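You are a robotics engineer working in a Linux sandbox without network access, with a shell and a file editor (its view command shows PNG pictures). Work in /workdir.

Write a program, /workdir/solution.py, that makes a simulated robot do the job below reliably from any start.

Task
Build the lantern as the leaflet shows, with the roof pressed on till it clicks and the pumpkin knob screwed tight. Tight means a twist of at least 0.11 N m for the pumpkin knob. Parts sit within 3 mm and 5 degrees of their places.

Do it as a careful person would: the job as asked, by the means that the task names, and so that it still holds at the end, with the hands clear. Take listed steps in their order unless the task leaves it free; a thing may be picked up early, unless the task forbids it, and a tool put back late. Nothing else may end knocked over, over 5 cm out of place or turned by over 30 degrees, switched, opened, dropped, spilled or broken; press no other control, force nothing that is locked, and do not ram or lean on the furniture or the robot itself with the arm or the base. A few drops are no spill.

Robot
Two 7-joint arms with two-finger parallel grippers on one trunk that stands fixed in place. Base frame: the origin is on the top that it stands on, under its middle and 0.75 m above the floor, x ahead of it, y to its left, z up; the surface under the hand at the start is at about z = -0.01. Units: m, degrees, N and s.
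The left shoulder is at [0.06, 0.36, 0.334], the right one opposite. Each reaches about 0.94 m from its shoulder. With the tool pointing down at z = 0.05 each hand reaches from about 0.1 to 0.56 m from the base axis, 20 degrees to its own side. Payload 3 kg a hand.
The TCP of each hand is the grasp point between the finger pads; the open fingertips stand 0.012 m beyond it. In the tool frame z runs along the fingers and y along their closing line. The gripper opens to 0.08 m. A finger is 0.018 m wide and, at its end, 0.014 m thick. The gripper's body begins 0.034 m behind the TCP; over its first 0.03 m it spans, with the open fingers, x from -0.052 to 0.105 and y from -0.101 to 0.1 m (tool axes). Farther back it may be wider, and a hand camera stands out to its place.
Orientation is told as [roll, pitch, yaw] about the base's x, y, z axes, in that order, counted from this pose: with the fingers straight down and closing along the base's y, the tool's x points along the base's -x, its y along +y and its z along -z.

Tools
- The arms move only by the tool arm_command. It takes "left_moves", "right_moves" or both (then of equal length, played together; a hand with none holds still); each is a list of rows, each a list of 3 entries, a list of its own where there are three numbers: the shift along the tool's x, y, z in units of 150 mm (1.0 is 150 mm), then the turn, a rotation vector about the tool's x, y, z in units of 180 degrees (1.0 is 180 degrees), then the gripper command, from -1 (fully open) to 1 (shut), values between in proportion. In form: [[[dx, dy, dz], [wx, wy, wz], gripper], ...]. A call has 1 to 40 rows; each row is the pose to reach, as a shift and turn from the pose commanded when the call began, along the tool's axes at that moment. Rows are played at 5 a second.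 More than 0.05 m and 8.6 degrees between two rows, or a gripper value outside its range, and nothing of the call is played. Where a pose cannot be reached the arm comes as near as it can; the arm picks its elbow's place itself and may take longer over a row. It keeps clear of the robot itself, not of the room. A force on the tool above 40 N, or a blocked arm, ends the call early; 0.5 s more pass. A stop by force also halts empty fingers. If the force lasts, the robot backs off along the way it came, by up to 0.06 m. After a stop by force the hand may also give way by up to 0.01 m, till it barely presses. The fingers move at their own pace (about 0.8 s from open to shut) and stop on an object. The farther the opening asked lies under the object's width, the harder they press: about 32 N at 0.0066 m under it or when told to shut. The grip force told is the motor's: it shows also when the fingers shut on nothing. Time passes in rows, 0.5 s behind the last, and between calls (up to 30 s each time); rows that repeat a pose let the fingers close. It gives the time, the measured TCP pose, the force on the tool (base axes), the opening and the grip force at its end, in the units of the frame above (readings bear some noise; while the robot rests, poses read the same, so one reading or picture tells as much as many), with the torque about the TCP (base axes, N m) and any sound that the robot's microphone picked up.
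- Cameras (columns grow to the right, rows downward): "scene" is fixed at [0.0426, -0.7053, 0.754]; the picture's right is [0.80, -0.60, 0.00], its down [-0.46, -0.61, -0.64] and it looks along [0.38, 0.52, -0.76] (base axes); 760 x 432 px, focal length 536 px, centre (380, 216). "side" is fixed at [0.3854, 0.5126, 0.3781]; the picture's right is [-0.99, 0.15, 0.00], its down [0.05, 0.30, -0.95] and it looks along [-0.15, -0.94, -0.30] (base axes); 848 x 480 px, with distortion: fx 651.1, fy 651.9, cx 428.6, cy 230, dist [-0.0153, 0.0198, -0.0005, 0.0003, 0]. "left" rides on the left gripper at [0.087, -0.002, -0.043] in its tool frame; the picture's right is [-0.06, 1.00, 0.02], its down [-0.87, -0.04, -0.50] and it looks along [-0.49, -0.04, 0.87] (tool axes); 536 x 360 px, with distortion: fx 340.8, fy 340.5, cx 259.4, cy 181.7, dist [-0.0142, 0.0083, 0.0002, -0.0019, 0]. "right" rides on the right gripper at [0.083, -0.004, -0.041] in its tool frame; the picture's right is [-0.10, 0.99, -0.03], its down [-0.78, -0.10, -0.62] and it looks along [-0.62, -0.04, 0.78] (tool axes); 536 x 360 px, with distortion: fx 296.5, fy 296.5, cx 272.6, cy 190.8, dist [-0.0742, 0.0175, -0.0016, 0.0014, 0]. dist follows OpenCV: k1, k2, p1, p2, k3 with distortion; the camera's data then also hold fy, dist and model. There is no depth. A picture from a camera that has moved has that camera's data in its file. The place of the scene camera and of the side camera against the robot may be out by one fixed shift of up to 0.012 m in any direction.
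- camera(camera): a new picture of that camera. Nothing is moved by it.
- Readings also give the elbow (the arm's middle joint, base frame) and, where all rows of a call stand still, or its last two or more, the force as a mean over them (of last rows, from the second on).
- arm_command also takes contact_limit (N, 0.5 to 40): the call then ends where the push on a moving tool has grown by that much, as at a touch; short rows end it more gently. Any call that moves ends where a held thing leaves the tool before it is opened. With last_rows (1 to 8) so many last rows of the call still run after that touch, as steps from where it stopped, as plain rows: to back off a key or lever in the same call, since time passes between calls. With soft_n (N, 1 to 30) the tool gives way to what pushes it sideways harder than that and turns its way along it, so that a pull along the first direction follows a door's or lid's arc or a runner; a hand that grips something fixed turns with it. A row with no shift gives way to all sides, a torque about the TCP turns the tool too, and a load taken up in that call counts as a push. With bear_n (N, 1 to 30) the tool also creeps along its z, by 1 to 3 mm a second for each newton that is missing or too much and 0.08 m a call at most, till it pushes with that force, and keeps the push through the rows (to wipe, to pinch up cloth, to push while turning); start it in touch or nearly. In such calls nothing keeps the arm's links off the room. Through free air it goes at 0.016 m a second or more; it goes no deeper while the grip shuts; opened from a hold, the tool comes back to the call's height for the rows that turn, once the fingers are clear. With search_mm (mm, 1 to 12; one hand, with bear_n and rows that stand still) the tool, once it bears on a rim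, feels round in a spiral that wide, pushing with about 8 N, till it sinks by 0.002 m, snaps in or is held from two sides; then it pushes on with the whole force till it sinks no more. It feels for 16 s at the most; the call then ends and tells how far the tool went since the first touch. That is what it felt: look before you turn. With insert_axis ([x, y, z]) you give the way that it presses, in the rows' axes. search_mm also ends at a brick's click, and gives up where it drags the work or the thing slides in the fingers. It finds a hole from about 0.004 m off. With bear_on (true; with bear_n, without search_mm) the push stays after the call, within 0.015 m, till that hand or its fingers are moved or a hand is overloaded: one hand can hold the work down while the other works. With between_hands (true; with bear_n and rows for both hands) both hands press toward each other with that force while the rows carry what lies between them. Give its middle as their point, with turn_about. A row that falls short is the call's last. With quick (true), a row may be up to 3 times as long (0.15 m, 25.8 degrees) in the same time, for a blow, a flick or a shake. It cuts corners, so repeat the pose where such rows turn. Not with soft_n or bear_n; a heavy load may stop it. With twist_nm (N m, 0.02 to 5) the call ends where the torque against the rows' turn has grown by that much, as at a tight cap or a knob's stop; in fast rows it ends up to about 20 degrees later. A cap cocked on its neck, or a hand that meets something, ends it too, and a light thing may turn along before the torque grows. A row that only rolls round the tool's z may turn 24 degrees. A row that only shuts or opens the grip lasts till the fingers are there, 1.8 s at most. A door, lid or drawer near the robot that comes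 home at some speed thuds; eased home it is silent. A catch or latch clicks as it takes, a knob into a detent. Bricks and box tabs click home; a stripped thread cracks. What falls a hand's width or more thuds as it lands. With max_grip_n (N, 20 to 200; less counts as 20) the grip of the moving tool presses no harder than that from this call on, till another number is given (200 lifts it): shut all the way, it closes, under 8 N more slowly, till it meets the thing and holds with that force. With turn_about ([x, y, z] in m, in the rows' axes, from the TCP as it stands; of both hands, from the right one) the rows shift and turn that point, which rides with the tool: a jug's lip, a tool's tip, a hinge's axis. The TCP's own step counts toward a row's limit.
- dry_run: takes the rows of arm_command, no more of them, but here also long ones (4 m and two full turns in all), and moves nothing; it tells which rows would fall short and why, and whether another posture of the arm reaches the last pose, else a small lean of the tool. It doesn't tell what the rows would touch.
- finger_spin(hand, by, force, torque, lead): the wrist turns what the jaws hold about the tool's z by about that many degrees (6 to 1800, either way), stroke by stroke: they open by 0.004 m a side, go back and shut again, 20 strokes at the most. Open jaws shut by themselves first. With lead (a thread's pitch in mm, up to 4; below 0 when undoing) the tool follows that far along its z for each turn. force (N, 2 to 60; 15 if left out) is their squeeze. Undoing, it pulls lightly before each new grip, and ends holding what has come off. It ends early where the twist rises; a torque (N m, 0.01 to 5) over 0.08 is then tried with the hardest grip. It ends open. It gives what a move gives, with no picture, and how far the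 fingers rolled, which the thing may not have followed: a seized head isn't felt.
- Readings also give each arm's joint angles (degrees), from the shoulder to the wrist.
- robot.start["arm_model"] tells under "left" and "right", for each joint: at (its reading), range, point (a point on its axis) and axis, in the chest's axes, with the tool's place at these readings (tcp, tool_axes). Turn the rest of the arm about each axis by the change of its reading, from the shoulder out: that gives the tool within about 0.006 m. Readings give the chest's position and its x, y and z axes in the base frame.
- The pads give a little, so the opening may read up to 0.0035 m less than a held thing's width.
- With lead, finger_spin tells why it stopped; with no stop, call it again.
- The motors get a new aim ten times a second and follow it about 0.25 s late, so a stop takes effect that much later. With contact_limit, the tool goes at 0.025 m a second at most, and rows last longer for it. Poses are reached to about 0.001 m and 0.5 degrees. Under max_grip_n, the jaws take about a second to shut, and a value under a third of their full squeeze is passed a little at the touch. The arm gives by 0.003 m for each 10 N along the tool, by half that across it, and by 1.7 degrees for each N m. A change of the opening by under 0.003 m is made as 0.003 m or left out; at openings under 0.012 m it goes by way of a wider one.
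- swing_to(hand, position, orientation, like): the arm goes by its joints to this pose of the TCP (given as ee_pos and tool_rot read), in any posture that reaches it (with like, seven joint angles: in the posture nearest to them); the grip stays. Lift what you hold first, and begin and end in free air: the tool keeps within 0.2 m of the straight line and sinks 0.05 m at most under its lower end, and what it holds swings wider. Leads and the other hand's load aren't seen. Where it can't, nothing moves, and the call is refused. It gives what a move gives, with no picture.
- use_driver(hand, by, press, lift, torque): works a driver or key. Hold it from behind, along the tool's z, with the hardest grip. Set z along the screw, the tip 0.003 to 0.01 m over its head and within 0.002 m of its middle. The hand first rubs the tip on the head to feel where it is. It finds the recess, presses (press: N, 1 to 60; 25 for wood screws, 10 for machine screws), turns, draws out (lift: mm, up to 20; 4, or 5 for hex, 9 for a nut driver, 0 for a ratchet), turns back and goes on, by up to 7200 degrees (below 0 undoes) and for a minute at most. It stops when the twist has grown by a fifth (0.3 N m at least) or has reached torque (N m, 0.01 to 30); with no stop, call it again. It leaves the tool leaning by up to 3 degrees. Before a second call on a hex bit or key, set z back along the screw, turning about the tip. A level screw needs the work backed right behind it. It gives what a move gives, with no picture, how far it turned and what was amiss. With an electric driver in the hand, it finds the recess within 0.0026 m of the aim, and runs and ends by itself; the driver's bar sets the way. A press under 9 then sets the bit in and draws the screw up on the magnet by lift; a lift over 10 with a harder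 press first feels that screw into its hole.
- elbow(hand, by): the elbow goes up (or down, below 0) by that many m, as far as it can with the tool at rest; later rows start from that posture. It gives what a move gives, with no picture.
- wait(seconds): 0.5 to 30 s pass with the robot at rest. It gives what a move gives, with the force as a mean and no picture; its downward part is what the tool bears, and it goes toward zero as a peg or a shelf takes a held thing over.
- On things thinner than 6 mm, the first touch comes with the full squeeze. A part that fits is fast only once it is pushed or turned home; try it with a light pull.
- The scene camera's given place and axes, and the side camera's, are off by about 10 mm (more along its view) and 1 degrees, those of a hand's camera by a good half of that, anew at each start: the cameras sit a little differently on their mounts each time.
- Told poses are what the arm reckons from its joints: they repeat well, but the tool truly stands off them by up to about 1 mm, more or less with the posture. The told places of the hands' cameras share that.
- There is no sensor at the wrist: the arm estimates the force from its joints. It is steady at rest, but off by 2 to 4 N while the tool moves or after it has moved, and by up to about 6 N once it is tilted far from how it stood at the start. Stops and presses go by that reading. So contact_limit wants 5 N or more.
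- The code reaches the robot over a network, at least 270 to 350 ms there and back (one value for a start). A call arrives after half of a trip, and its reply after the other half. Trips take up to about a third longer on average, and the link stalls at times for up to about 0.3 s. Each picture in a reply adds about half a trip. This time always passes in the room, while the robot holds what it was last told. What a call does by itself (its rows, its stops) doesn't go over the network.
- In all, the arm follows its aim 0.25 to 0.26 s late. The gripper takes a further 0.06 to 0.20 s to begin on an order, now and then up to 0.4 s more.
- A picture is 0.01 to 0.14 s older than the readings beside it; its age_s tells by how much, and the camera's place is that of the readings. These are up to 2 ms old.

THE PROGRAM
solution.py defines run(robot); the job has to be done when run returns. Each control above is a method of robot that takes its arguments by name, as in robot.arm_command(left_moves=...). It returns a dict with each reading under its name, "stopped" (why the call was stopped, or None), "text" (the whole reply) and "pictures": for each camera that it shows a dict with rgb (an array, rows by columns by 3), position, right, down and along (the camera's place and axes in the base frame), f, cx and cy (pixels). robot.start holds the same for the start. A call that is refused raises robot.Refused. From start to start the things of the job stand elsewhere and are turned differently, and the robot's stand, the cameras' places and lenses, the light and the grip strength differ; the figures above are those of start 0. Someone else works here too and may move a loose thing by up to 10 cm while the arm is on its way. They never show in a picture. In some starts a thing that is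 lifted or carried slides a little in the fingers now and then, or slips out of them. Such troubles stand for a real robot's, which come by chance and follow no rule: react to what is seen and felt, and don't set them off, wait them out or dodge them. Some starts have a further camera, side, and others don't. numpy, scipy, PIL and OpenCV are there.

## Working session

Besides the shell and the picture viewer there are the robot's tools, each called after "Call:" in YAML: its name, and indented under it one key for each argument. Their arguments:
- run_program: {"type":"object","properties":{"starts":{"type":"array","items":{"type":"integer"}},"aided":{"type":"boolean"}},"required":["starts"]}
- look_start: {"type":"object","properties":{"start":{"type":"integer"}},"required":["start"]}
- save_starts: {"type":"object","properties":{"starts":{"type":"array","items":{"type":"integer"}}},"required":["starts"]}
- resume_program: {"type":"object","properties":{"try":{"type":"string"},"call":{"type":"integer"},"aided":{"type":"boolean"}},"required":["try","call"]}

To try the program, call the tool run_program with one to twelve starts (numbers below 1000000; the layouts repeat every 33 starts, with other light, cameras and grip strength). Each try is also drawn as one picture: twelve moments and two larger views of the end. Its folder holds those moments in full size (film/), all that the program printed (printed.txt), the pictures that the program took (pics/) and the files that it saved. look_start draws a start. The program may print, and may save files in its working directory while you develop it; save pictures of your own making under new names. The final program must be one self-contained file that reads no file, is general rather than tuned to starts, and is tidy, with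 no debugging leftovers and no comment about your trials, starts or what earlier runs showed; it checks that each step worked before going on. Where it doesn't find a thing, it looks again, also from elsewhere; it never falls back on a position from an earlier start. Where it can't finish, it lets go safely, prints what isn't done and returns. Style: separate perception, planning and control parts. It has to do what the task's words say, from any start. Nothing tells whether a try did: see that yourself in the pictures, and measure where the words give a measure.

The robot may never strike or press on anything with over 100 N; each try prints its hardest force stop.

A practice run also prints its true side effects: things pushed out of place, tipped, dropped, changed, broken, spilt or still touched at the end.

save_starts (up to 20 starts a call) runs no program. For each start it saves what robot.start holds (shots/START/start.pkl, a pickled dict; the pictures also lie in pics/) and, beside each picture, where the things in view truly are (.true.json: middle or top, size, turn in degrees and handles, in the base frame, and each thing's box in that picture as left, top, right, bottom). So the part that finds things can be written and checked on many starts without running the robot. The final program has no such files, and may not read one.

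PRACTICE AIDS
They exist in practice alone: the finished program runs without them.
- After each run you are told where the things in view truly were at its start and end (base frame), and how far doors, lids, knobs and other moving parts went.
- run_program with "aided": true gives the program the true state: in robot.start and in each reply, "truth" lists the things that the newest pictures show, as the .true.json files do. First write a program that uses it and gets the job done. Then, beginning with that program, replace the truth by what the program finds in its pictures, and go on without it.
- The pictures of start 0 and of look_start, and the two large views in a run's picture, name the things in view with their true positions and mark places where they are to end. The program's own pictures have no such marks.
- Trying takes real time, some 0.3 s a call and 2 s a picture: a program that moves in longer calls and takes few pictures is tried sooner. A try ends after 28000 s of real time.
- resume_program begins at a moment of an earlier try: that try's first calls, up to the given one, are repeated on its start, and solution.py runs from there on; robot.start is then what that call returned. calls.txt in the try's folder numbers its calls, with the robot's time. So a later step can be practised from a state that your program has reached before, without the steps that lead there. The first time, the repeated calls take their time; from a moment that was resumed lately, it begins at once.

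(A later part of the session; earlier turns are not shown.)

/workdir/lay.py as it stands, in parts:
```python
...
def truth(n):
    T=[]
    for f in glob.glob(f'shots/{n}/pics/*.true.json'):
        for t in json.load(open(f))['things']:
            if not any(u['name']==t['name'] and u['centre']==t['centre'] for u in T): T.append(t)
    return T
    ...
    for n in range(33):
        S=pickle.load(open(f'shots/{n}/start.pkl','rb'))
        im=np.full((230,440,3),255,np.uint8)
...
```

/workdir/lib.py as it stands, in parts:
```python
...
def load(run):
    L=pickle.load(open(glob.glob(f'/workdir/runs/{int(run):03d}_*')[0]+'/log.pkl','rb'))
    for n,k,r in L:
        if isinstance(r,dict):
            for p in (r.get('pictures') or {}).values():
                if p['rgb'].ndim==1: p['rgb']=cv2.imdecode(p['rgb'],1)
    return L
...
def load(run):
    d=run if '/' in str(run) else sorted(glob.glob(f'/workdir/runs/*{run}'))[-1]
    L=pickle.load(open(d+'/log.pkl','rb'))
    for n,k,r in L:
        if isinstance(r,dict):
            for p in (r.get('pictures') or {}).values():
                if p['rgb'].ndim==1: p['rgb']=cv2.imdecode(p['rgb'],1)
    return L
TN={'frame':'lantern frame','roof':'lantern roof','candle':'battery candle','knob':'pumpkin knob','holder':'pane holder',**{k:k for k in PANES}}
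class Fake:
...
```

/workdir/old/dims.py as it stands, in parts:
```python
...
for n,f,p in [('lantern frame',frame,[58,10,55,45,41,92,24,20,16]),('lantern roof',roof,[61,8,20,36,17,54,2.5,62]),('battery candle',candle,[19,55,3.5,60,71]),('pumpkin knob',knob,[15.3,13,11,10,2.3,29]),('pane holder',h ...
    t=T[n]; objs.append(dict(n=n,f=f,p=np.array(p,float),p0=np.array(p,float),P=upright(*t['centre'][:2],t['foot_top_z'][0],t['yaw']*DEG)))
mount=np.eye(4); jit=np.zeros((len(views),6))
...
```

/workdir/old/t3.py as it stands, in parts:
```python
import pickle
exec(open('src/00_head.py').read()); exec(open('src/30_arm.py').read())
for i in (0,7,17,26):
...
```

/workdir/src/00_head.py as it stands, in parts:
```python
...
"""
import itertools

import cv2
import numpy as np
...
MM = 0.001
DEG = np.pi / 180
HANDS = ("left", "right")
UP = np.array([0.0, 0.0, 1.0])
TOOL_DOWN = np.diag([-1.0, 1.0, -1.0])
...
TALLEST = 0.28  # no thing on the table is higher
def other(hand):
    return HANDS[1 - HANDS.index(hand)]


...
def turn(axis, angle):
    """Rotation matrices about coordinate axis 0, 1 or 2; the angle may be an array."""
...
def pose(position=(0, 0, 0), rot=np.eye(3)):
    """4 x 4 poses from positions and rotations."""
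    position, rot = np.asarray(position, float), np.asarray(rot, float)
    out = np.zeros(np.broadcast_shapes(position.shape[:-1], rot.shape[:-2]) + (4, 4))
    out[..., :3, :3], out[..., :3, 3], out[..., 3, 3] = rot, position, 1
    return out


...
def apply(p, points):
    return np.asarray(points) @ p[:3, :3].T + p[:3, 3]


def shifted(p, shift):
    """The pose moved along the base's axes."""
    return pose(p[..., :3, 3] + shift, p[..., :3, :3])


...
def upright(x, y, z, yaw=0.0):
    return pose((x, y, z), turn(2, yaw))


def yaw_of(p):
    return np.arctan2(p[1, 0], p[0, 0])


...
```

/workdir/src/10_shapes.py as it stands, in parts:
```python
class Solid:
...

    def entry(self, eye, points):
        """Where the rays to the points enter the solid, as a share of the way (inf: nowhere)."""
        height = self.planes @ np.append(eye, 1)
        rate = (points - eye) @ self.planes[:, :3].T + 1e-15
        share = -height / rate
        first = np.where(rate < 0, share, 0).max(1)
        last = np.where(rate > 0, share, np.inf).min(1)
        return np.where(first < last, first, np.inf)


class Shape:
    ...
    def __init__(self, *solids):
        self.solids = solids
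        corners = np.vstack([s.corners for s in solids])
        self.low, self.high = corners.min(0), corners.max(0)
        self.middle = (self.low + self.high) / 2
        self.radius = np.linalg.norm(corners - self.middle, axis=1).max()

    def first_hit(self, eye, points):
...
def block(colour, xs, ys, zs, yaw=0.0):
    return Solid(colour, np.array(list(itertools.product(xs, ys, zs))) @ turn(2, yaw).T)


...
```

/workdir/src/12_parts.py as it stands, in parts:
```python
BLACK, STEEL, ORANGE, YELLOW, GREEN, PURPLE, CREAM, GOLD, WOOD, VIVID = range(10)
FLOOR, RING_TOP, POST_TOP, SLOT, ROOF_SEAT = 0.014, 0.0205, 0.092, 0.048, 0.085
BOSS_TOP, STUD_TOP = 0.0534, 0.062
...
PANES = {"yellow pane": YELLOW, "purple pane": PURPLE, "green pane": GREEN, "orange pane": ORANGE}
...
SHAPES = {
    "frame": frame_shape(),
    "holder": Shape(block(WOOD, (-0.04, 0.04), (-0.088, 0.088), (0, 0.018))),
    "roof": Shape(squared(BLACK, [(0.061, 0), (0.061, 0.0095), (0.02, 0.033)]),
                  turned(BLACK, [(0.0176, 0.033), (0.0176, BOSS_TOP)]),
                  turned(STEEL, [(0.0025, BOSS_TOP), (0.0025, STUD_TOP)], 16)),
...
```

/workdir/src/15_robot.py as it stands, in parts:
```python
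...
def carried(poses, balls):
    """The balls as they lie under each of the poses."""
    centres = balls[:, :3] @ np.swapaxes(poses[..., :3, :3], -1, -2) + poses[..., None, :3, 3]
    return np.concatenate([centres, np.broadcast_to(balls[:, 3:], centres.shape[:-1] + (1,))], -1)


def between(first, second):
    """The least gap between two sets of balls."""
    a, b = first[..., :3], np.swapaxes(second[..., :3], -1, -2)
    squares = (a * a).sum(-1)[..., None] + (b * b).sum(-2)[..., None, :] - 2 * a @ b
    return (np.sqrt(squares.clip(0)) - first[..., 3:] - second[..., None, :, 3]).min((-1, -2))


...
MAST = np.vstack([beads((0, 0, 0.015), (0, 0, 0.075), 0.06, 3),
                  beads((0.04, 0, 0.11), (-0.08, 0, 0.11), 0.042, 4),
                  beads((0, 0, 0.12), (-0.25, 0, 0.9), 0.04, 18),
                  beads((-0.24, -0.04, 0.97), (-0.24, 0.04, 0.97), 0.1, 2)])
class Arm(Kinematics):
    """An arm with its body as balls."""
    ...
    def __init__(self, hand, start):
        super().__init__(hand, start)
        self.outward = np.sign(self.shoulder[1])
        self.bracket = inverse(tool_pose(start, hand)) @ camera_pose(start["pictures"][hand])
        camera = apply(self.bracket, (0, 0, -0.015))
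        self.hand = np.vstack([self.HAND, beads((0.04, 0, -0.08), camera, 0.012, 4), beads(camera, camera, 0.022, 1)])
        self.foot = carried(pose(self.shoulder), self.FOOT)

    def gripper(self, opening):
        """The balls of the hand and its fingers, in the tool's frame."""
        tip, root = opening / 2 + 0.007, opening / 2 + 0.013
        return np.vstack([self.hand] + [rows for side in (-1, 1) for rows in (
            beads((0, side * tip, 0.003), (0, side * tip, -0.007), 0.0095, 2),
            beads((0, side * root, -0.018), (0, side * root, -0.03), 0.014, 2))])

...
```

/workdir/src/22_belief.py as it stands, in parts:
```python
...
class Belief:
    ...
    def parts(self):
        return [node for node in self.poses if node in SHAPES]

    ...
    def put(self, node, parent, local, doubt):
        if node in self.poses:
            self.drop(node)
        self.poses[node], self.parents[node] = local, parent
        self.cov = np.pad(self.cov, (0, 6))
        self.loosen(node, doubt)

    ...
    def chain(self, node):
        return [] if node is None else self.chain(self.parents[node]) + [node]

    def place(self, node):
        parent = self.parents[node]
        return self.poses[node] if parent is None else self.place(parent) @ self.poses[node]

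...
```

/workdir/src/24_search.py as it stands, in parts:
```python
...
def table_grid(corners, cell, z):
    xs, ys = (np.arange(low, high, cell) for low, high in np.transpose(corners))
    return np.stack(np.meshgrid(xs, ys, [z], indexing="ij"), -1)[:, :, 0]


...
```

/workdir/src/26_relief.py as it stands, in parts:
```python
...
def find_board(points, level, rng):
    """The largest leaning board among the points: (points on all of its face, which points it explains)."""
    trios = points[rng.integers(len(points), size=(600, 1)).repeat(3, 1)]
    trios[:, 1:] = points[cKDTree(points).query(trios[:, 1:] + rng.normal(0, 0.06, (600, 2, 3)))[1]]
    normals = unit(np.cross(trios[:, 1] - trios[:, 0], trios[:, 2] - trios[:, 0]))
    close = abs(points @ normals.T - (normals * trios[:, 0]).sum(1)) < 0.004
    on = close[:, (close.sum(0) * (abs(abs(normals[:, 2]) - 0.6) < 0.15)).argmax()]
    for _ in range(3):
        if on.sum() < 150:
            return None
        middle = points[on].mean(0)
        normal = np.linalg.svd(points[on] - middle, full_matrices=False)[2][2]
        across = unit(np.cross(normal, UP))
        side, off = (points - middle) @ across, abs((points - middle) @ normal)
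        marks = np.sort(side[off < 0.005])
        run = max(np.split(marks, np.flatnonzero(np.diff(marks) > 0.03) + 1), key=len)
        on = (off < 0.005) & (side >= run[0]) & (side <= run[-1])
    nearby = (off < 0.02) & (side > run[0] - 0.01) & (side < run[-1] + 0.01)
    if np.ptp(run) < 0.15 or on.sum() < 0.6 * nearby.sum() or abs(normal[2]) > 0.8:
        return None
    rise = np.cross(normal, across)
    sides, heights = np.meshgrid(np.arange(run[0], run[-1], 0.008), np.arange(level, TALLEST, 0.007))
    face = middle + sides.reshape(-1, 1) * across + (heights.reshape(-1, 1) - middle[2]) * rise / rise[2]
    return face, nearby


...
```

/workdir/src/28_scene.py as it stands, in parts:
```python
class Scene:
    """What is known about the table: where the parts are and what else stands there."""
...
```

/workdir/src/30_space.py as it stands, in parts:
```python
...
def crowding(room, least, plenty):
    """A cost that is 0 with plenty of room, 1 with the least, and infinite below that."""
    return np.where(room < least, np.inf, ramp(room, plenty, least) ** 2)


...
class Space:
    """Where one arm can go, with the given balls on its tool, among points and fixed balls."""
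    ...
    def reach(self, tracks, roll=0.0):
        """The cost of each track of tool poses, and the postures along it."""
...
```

View /workdir/v/a.jpg

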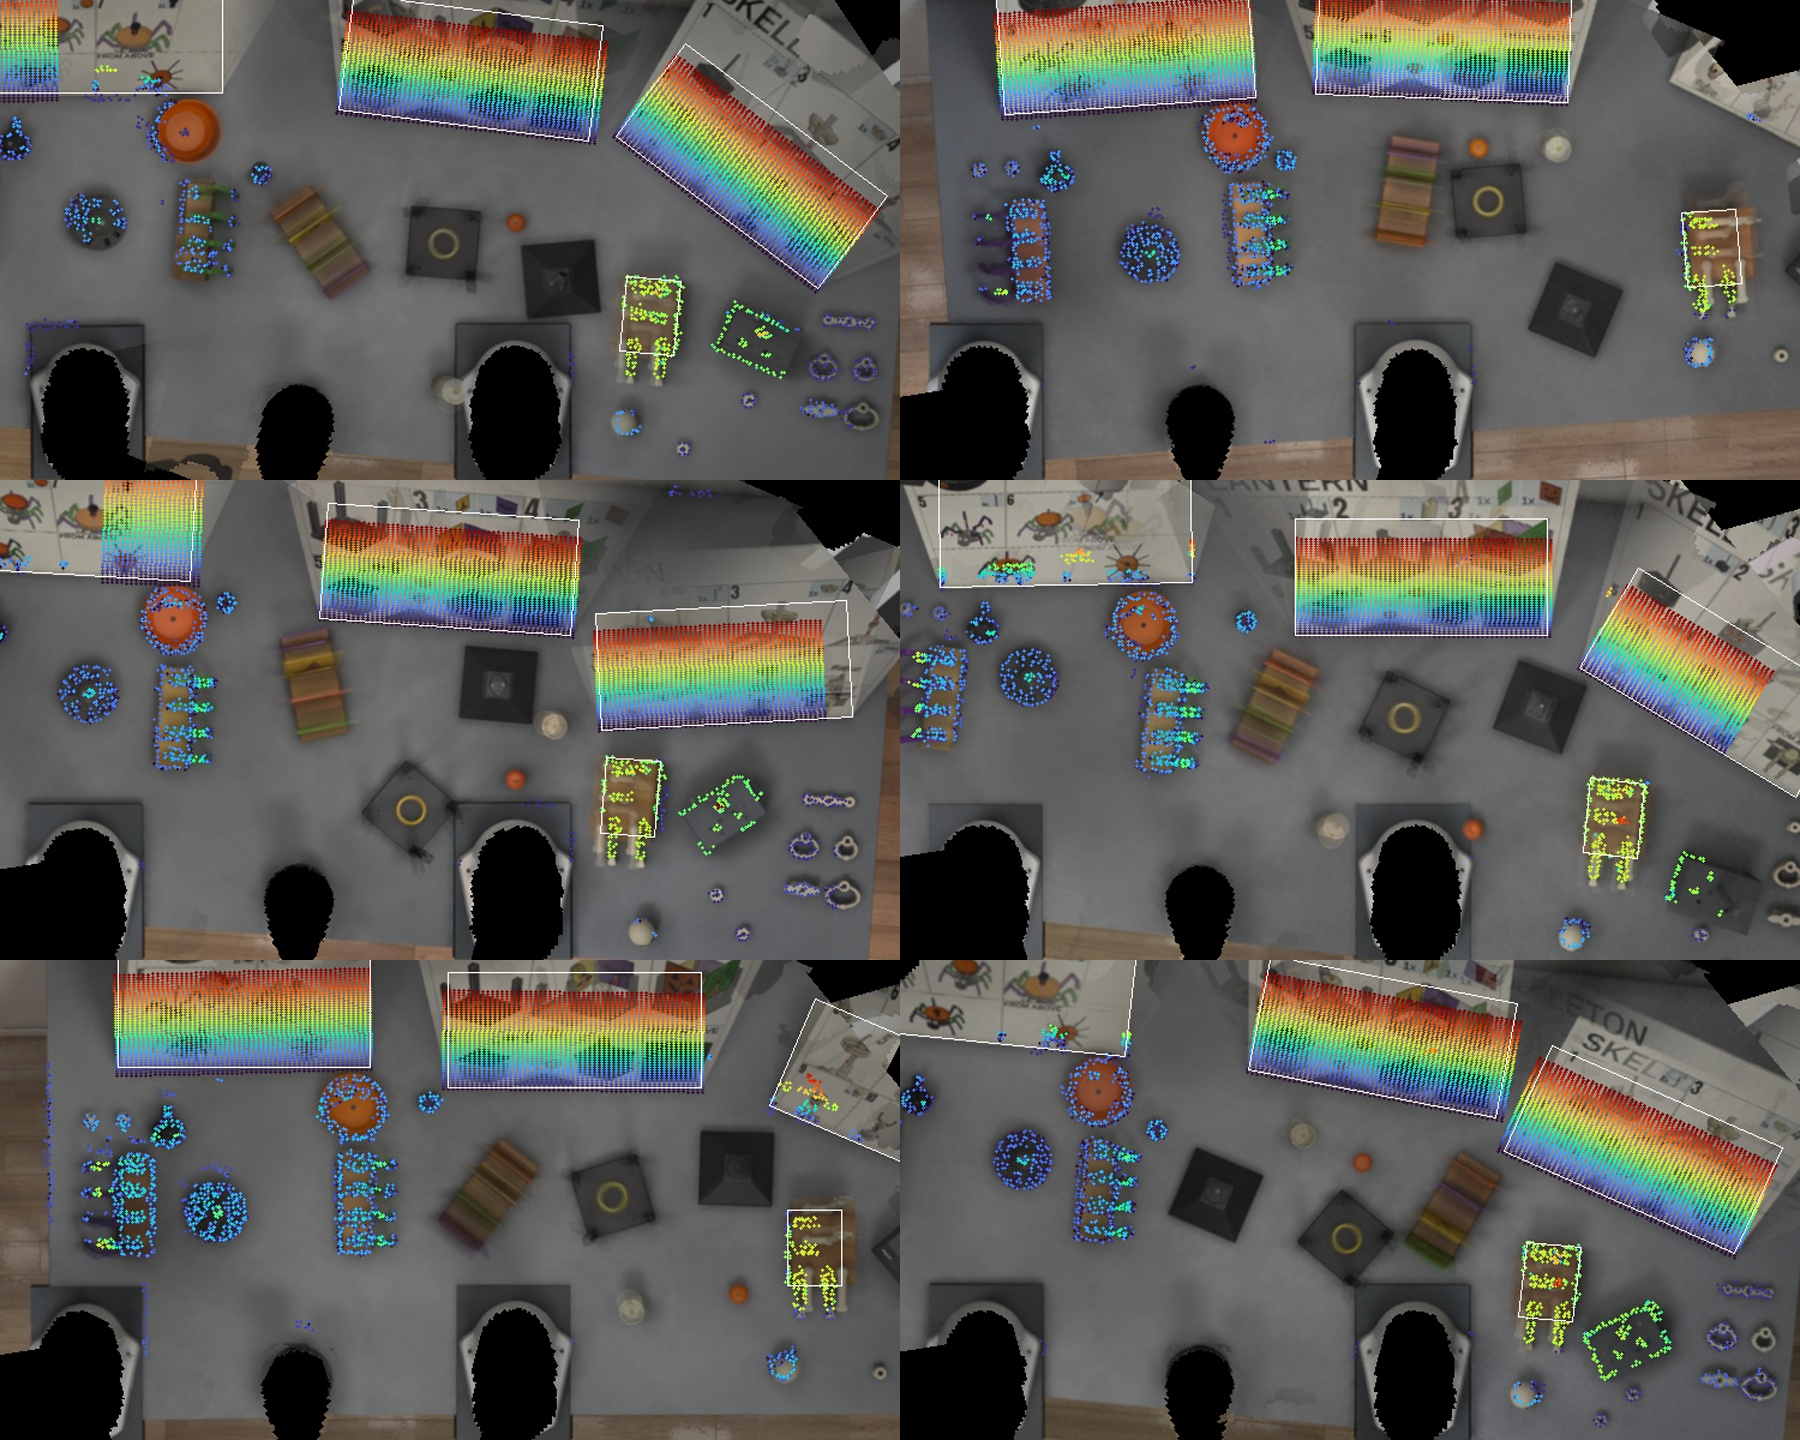

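```bash
cd /workdir && python3 - <<'E'
s=open('src/26_relief.py').read()
s=s.replace("on.sum() < 150","on.sum() < 80").replace("np.diff(marks) > 0.03","np.diff(marks) > 0.07").replace("np.ptp(run) < 0.15","np.ptp(run) < 0.1")
open('src/26_relief.py','w').write(s)
s=open('src/10_shapes.py').read()
s=s.replace('''    def entry(self, eye, points):''','''    def skin(self, spacing=0.004):
        """Points all over the surface."""
        axes = [np.linspace(low, high, int((high - low) / spacing) + 2)
                for low, high in zip(self.corners.min(0), self.corners.max(0))]
        points = np.stack(np.meshgrid(*axes), -1).reshape(-1, 3)
        height = (points @ self.planes[:, :3].T + self.planes[:, 3]).max(1)
        return np.vstack([self.corners, points[(height < 0.2 * spacing) & (height > -0.8 * spacing)]])

    def entry(self, eye, points):''')
s=s.replace('''        self.middle = (self.low + self.high) / 2
''','''        self.middle = (self.low + self.high) / 2
        self.skin = np.vstack([s.skin() for s in solids])
''')
open('src/10_shapes.py','w').write(s)
s=open('src/15_robot.py').read()
s=s.replace('''        self.foot = carried(pose(self.shoulder), self.FOOT)
''','''        self.foot = carried(pose(self.shoulder), self.FOOT)
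        self.plate = block(BLACK, (-0.16, 0.095), (-0.095, 0.095), (-MM, 0)).skin(0.008) + self.shoulder * (1, 1, 0)
''')
open('src/15_robot.py','w').write(s)
s=open('src/28_scene.py').read().rstrip('\n')+'''

    def obstacles(self, without=()):
        """Points on everything, but for the given nodes and what they carry."""
        belief = self.belief
        return np.vstack([self.clutter] + [apply(belief.place(part), SHAPES[part].skin) for part in belief.parts()
                                           if not set(belief.chain(part)) & set(without)])


'''
open('src/28_scene.py','w').write(s)
s=open('src/00_head.py').read().replace("import itertools\n","import itertools\nfrom collections import namedtuple\n")
open('src/00_head.py','w').write(s)
E
cat > src/32_planner.py <<'E'
# height: of the TCP on the part; width: of the part there; opening: of the fingers round it;
# tilts: of the hand that are allowed; lift: over its seat while it is carried; entry: how deep it goes in.
Handling = namedtuple("Handling", "height width opening tilts lift entry")
HANDLING = {"candle": Handling(0.046, 0.038, 0.054, (0, 15, 30, 45, 60), 0.095, RING_TOP - FLOOR),
            "roof": Handling(0.047, 0.035, 0.052, (0, 10, 20), 0.04, POST_TOP - ROOF_SEAT),
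            "knob": Handling(0.0165, 0.03, 0.046, (0, 15, 30, 45), 0.04, STUD_TOP - BOSS_TOP),
            **dict.fromkeys(PANES, Handling(0.065, 0.003, 0.02, (0, 10, 20, 30), 0.1, POST_TOP - FLOOR))}
APPROACH = 0.085

Move = namedtuple("Move", "cost hand grasp place postures")


def grasps(name):
    """Tool poses in the part's frame, as (tilts, turns, 4, 4), and the cost of each tilt."""
    handling = HANDLING[name]
    tilts = np.unique(np.outer(handling.tilts, (-1, 1)))[:, None] * DEG
    turns = np.linspace(0, 2 * np.pi, 2 if name in PANES else 24, endpoint=False)
    heights = handling.height + (0 if name in PANES else 0.006) * np.sin(abs(tilts))
    return (pose(heights[..., None] * UP, turn(2, turns) @ turn(1, tilts) @ TOOL_DOWN),
            0.3 * (tilts != 0) + (tilts / tilts.max()) ** 2)


def standing(place):
    """The pose of a part that leans a little, once it is pushed upright."""
    return upright(*apply(place, 0.005 * UP) - 0.005 * UP, yaw_of(place))


def alike(name, place):
    """The poses in which the part looks the same as in this one."""
    return place @ pose(rot=turn(2, np.linspace(0, 2 * np.pi, SYMMETRY[name], endpoint=False)))


class Planner:
    """Chooses hands, grasps, postures and points of view."""

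    def __init__(self, arms, scene):
        self.arms, self.scene = arms, scene
        shapes = np.array([(0, -25, 0, -115, 0, 95, 0), (0, -10, 0, -50, 0, 80, 0)]) * DEG
        self.parks = {hand: np.array([shape + np.eye(7)[0] * arm.outward * bearing * DEG
                                      for shape in shapes for bearing in (0, 25, 50, 75, 100)])
                      for hand, arm in arms.items()}

    def space(self, hand, opening, other_q=None, without=(), load=np.zeros((0, 4))):
        """The room for one arm; with no posture given, the other arm is expected to make way."""
        arm, neighbour = self.arms[hand], self.arms[other(hand)]
        fixed = [MAST, neighbour.foot] + ([] if other_q is None else [neighbour.balls(other_q).reshape(-1, 4)])
        points = np.vstack([self.scene.obstacles(without), arm.plate, neighbour.plate])
        level = self.scene.level() if len(self.scene.clutter) else TALLEST
        return Space(arm, np.vstack([arm.gripper(opening), load]), points, level, np.vstack(fixed))

    def park_room(self, hand, postures):
        """The gap between these postures of the hand's arm and each resting posture of the other."""
        resting = self.arms[other(hand)].balls(self.parks[other(hand)])
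        balls = self.arms[hand].balls(postures)
        return np.stack([between(balls, park).min(-1) for park in resting], -1)

    def _reach(self, hand, space, tracks, roll=0.0):
        costs, postures = space.reach(tracks.reshape((-1,) + tracks.shape[-3:]), roll)
        live = np.isfinite(costs)
        costs[live] += crowding(self.park_room(hand, postures[live]).max(-1), 0.025, 0.07)
        return costs.reshape(tracks.shape[:-3]), postures.reshape(tracks.shape[:-2] + (7,))

    def picks(self, hand, name, tools):
        """Costs and postures for taking the part with these tool poses; the first posture hovers."""
        handling = HANDLING[name]
        track = [tools @ pose(-APPROACH * UP), shifted(tools, handling.lift * UP),
                 shifted(tools, handling.lift / 3 * UP), tools @ pose(-APPROACH / 3 * UP), tools]
        return self._reach(hand, self.space(hand, handling.opening, without=[name]), np.stack(track, -3))

    def placings(self, hand, name, tools, final):
        """Costs and postures for lowering the part with these tool poses; the first posture hovers."""
        handling = HANDLING[name]
        track = [shifted(tools, share * handling.lift * UP) for share in (1, 0.4, 0)]
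        screwed = final and name == "knob"
        costs, postures = self._reach(hand, self.space(hand, handling.width + 0.01, without=[name]),
                                      np.stack(track, -3), screwed * 70 * DEG)
        if final and name in ("roof", "knob"):
            costs = costs + np.where(tools[..., 2, 2] < -np.cos(7 * DEG), 0, np.inf if screwed else 3)
        return costs, postures

    def transfers(self, hand, name, source, goal, final):
        """The best ways for one hand to take the part so that it can set it down at the goal."""
        holds, tilt_costs = grasps(name)
        costs, postures = self.picks(hand, name, source @ holds)
        usable = np.isfinite(costs).any(1)
        if not usable.any():
            return []
        ends = self.placings(hand, name, goal @ holds[usable], final)[0]
        costs[usable] += np.tile(ends.reshape(len(ends), SYMMETRY[name], -1).min(1), SYMMETRY[name])
        return [Move(costs[k] + tilt_costs[k[0], 0], hand, holds[k], goal, postures[k])
                for k in zip(*np.nonzero(np.isfinite(costs)))]

    def free_spots(self, name, count):
        """Places where the part could stand clear of everything, within reach of both arms."""
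        spots = table_grid([(0.1, -0.45), (0.46, 0.3)], 0.01, self.scene.level()).reshape(-1, 3)
        bodies = np.vstack([MAST[:7]] + [arm.foot for arm in self.arms.values()])
        points = np.vstack([self.scene.obstacles([name])] + [arm.plate for arm in self.arms.values()])
        room = np.minimum(cKDTree(points[:, :2]).query(spots[:, :2])[0],
                          (np.linalg.norm(spots[:, None, :2] - bodies[:, :2], axis=2) - bodies[:, 3]).min(1))
        room -= np.linalg.norm(SHAPES[name].skin[:, :2], axis=1).max()
        reaches = np.array([np.linalg.norm((spots - arm.shoulder)[:, :2], axis=1) for arm in self.arms.values()])
        cost = (crowding(room, 0.01, 0.07) + crowding(reaches.min(0), 0.2, 0.34)
                + crowding(-reaches.max(0), -0.79, -0.68))
        chosen = []
        while len(chosen) < count and np.isfinite(cost).any():
            chosen.append(spots[cost.argmin()])
            cost[np.linalg.norm(spots - chosen[-1], axis=1) < 0.07] = np.inf
        return [pose(spot) for spot in chosen]

    def fetch(self, name, seat, may_relay):
        """Ways to take the part, best first. Where that is easier, it goes to a free spot first."""
        source = standing(self.scene.belief.place(name))
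        moves = [move for hand in HANDS for move in self.transfers(hand, name, source, seat, True)]
        if name not in PANES and all(may_relay and move.cost > 4 for move in moves):
            for spot in self.free_spots(name, 4):
                onward = min((move.cost for hand in HANDS for move in self.transfers(hand, name, spot, seat, True)),
                             default=np.inf)
                moves += [move._replace(cost=move.cost + onward + 2) for hand in HANDS if onward < np.inf
                          for move in self.transfers(hand, name, source, spot, False)]
        return sorted(moves, key=lambda move: move.cost)

    def set_down(self, hand, name, grasp, place, final):
        """The best way to bring the held part to the place, or None."""
        goals = alike(name, place)
        costs, postures = self.placings(hand, name, goals @ grasp, final)
        best = costs.argmin()
        return Move(costs[best], hand, grasp, goals[best], postures[best]) if costs[best] < np.inf else None


E
cat > t5.py <<'E'
import lib; from lib import *
def truth_scene(n):
    S=pickle.load(open(f'shots/{n}/start.pkl','rb')); T=truth(n); D={t['name']:t for t in T}
    sc=Scene(); z=D['lantern frame']['foot_top_z'][0]; b=sc.belief; b.poses['table']=pose((0,0,z))
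    for k,v in TN.items():
        if v in D: b.put(k,'table',upright(*D[v]['centre'][:2],.007*(k in PANES),D[v]['yaw']*DEG),ON_TABLE)
    P=[]
    for t in T:
        if t['name'] in TN.values(): continue
        s=np.array(t['size'])/2; X=upright(*t['centre'][:2],z,t['yaw']*DEG)
        if 'leaflet' in t['name']: P.append(apply(X,[(x,-.0965-.004+h*.577,h) for x in np.arange(-.215,.215,.008) for h in np.arange(0,.28,.007)]))
        else: P.append(apply(X,block(0,(-s[0],s[0]),(-s[1],s[1]),(0,min(.165,2*(t['foot_top_z'][1]-z)))).skin(.008)))
    sc.clutter=np.vstack(P)
    return Planner({h:Arm(h,S) for h in HANDS},sc)
def desc(m):
    return '%s%.1f t%.0f q5=%.0f'%(m.hand[0].upper(),m.cost,np.degrees(np.arcsin(m.grasp[2,0])),m.postures[-1,4]/DEG)
def seat(name,first=0):
    if name in PANES: return pose(rot=turn(2,(first-list(PANES).index(name))*np.pi/2))@pose((0,SLOT,FLOOR))
    return pose((0,0,{'candle':FLOOR,'roof':ROOF_SEAT,'knob':ROOF_SEAT+BOSS_TOP}[name]))
for n in map(int,sys.argv[1:]):
    pl=truth_scene(n); b=pl.scene.belief; t=time.time(); out=[]
    for name in ['candle',*PANES,'roof','knob']:
        G=b.place('frame')@seat(name); o=''
        for k in range(2):
            M=pl.fetch(name,G,k==0)
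            if not M: o+='NONE'; break
            o+=desc(M[0])
            if M[0].place is G: break
            b.put(name,None,M[0].place,ON_TABLE); o+='>>'
        out.append(o.replace(' t0','').replace(' t-0','')); b.put(name,'frame',seat(name),ON_TABLE)
    print(n,'%.0fs'%(time.time()-t),' | '.join(out),flush=True)
E
(python3 t5.py $(seq 0 16) > v/o1 2>&1 &  python3 t5.py $(seq 17 32) > v/o2 2>&1; wait; cat v/o1 v/o2 | sed 's/ q5=/ /g')
```

```text
0 14s L2.0 t-15 -0 | L3.1 0 | L2.5 0 | L1.3 -0 | L1.3 -0 | L3.6 t-10 2>>L0.0 -0 | R8.6 t30 28>>L3.2 0
1 11s R1.0 -0 | R4.6 t10 -39 | R3.6 -0 | R3.6 t10 -36 | NONE | R4.1 t10 1>>R0.8 -0 | NONE
2 3s L0.1 -0 | L2.4 -0 | L3.1 0 | L1.3 -0 | L1.3 -0 | L0.0 0 | L3.2 -0
3 3s L0.8 0 | L2.5 4 | L3.6 t-10 -4 | NONE | L1.7 t-10 3 | L0.0 -0 | L3.2 0
4 13s L0.6 -0 | L3.0 -0 | L2.4 0 | L1.8 -51 | L1.3 -0 | R3.1 t10 5>>L0.0 0 | NONE
5 3s L0.0 -0 | L2.3 -1 | L3.1 -0 | L1.4 -0 | L1.3 0 | L0.7 -17 | L3.2 0
6 11s NONE | R3.8 t10 23 | R5.1 t20 34 | R3.8 t20 34 | R4.5 t20 74 | L0.0 -0 | R11.9 t-15 131>>L3.2 -0
7 15s L1.8 t15 -12 | L2.4 -0 | L3.0 -0 | L1.4 0 | L1.3 0 | L4.2 t20 1>>L0.9 -27 | R12.0 t-15 128>>L3.2 -0
8 3s L0.1 18 | L2.8 -0 | L3.1 0 | L1.3 0 | L1.3 -0 | L3.6 t-10 1 | L3.4 -0
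9 4s L0.1 -1 | L3.2 1 | R2.4 0 | L1.9 0 | L1.3 -0 | L0.1 0 | R4.0 -17
10 14s R7.9 t60 3>>L0.0 0 | L2.4 0 | L3.1 0 | L2.2 t-10 -12 | L1.3 0 | L0.3 1 | L8.7 t-15 -8>>L3.2 0
11 9s L0.0 0 | R2.4 0 | R1.4 0 | L3.0 0 | L1.9 t10 8 | L0.0 -0 | L8.7 t-15 -5>>L3.2 0
12 11s L0.0 0 | L4.7 t-30 -15 | L4.2 t-20 -11 | L3.3 t-20 -8 | R4.4 t-30 61 | L0.0 0 | R8.5 t30 -6>>L3.2 0
13 7s L0.5 -0 | L3.2 -0 | L2.3 0 | NONE | R2.7 t10 -3 | L0.0 -0 | L9.2 t45 69>>L3.2 0
14 3s L0.4 0 | L3.5 0 | L2.6 0 | L2.1 0 | NONE | L0.3 0 | L3.5 -0
15 19s R3.8 t60 34>>L0.0 -0 | L2.4 0 | L3.2 0 | L1.9 0 | L1.3 -0 | R4.1 t20 22>>L0.0 0 | L8.8 t-15 -11>>L3.2 0
16 7s L1.4 t-15 -3 | L3.1 -0 | L1.3 0 | L5.7 t-30 -129 | NONE | L3.7 t-10 4 | NONE
17 12s R4.4 t15 -132 | R5.7 t-30 -25 | R4.8 t-30 -17 | R4.8 t20 58 | R3.4 t-30 -27 | R1.6 -0 | R4.8 0
18 8s L0.0 0 | R4.4 t-20 -16 | L2.4 3 | L1.8 0 | L2.6 t10 8 | L3.2 t-10 -17>>L0.0 0 | L3.2 19
19 7s L0.0 -0 | L3.7 t-10 0 | L2.9 -0 | L2.0 t-10 1 | L2.3 t-20 -6 | L0.0 -0 | NONE
20 12s L0.1 4 | L3.1 0 | L2.7 -0 | L1.3 0 | NONE | R4.4 t20 -21>>L0.0 -0 | NONE
21 3s L0.0 -0 | R2.9 0 | R1.3 -0 | R2.5 0 | R1.3 -0 | L0.0 0 | L3.3 -0
22 10s L0.5 -28 | L3.0 0 | L2.3 0 | L1.3 -0 | L1.3 -0 | L0.3 -0 | L8.7 t-15 -1>>L3.2 -0
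23 15s R4.4 t45 -1>>L1.1 t15 -0 | L3.6 t10 5 | L2.6 41 | L2.5 t-10 41 | R3.1 t10 -23 | R4.9 t-20 -8 | NONE
24 9s L2.2 t-15 -12 | NONE | L2.4 -0 | L1.7 0 | L1.3 0 | R0.8 -0 | R9.6 t30 -21>>L3.2 -0
25 6s L0.8 0 | R4.3 t-20 -8 | R4.5 t-20 -3 | L2.3 -4 | R2.2 t10 -9 | L0.0 -0 | NONE
26 3s L0.0 -0 | NONE | NONE | L4.0 t10 16 | L2.5 t10 15 | L0.1 3 | L3.2 -0
27 9s L0.2 0 | L3.1 1 | L2.4 0 | L1.3 3 | L1.3 -0 | L0.4 0 | L9.2 t-15 -3>>L3.2 -0
28 7s L1.5 t-15 -11 | L2.5 -0 | L3.1 -0 | L1.3 0 | L1.3 -0 | R2.3 40 | R11.9 t-15 127>>L3.2 0
29 11s L1.1 t-15 -1 | L3.2 0 | NONE | L2.6 0 | L1.3 -0 | L0.0 0 | L8.8 t-15 -5>>L3.2 -0
30 7s L2.5 t-15 -9 | L3.1 t10 9 | R3.1 0 | R4.1 t-30 -10 | L1.8 t10 12 | L0.0 -0 | R4.3 0
31 10s L0.0 11 | L4.7 t-20 13 | L2.3 -0 | L1.3 2 | NONE | L0.3 0 | L8.9 t-15 -11>>L3.2 -0
32 14s L0.7 23 | L2.4 -0 | L3.0 0 | L1.3 0 | L1.3 0 | L4.3 t20 1 | NONE
```

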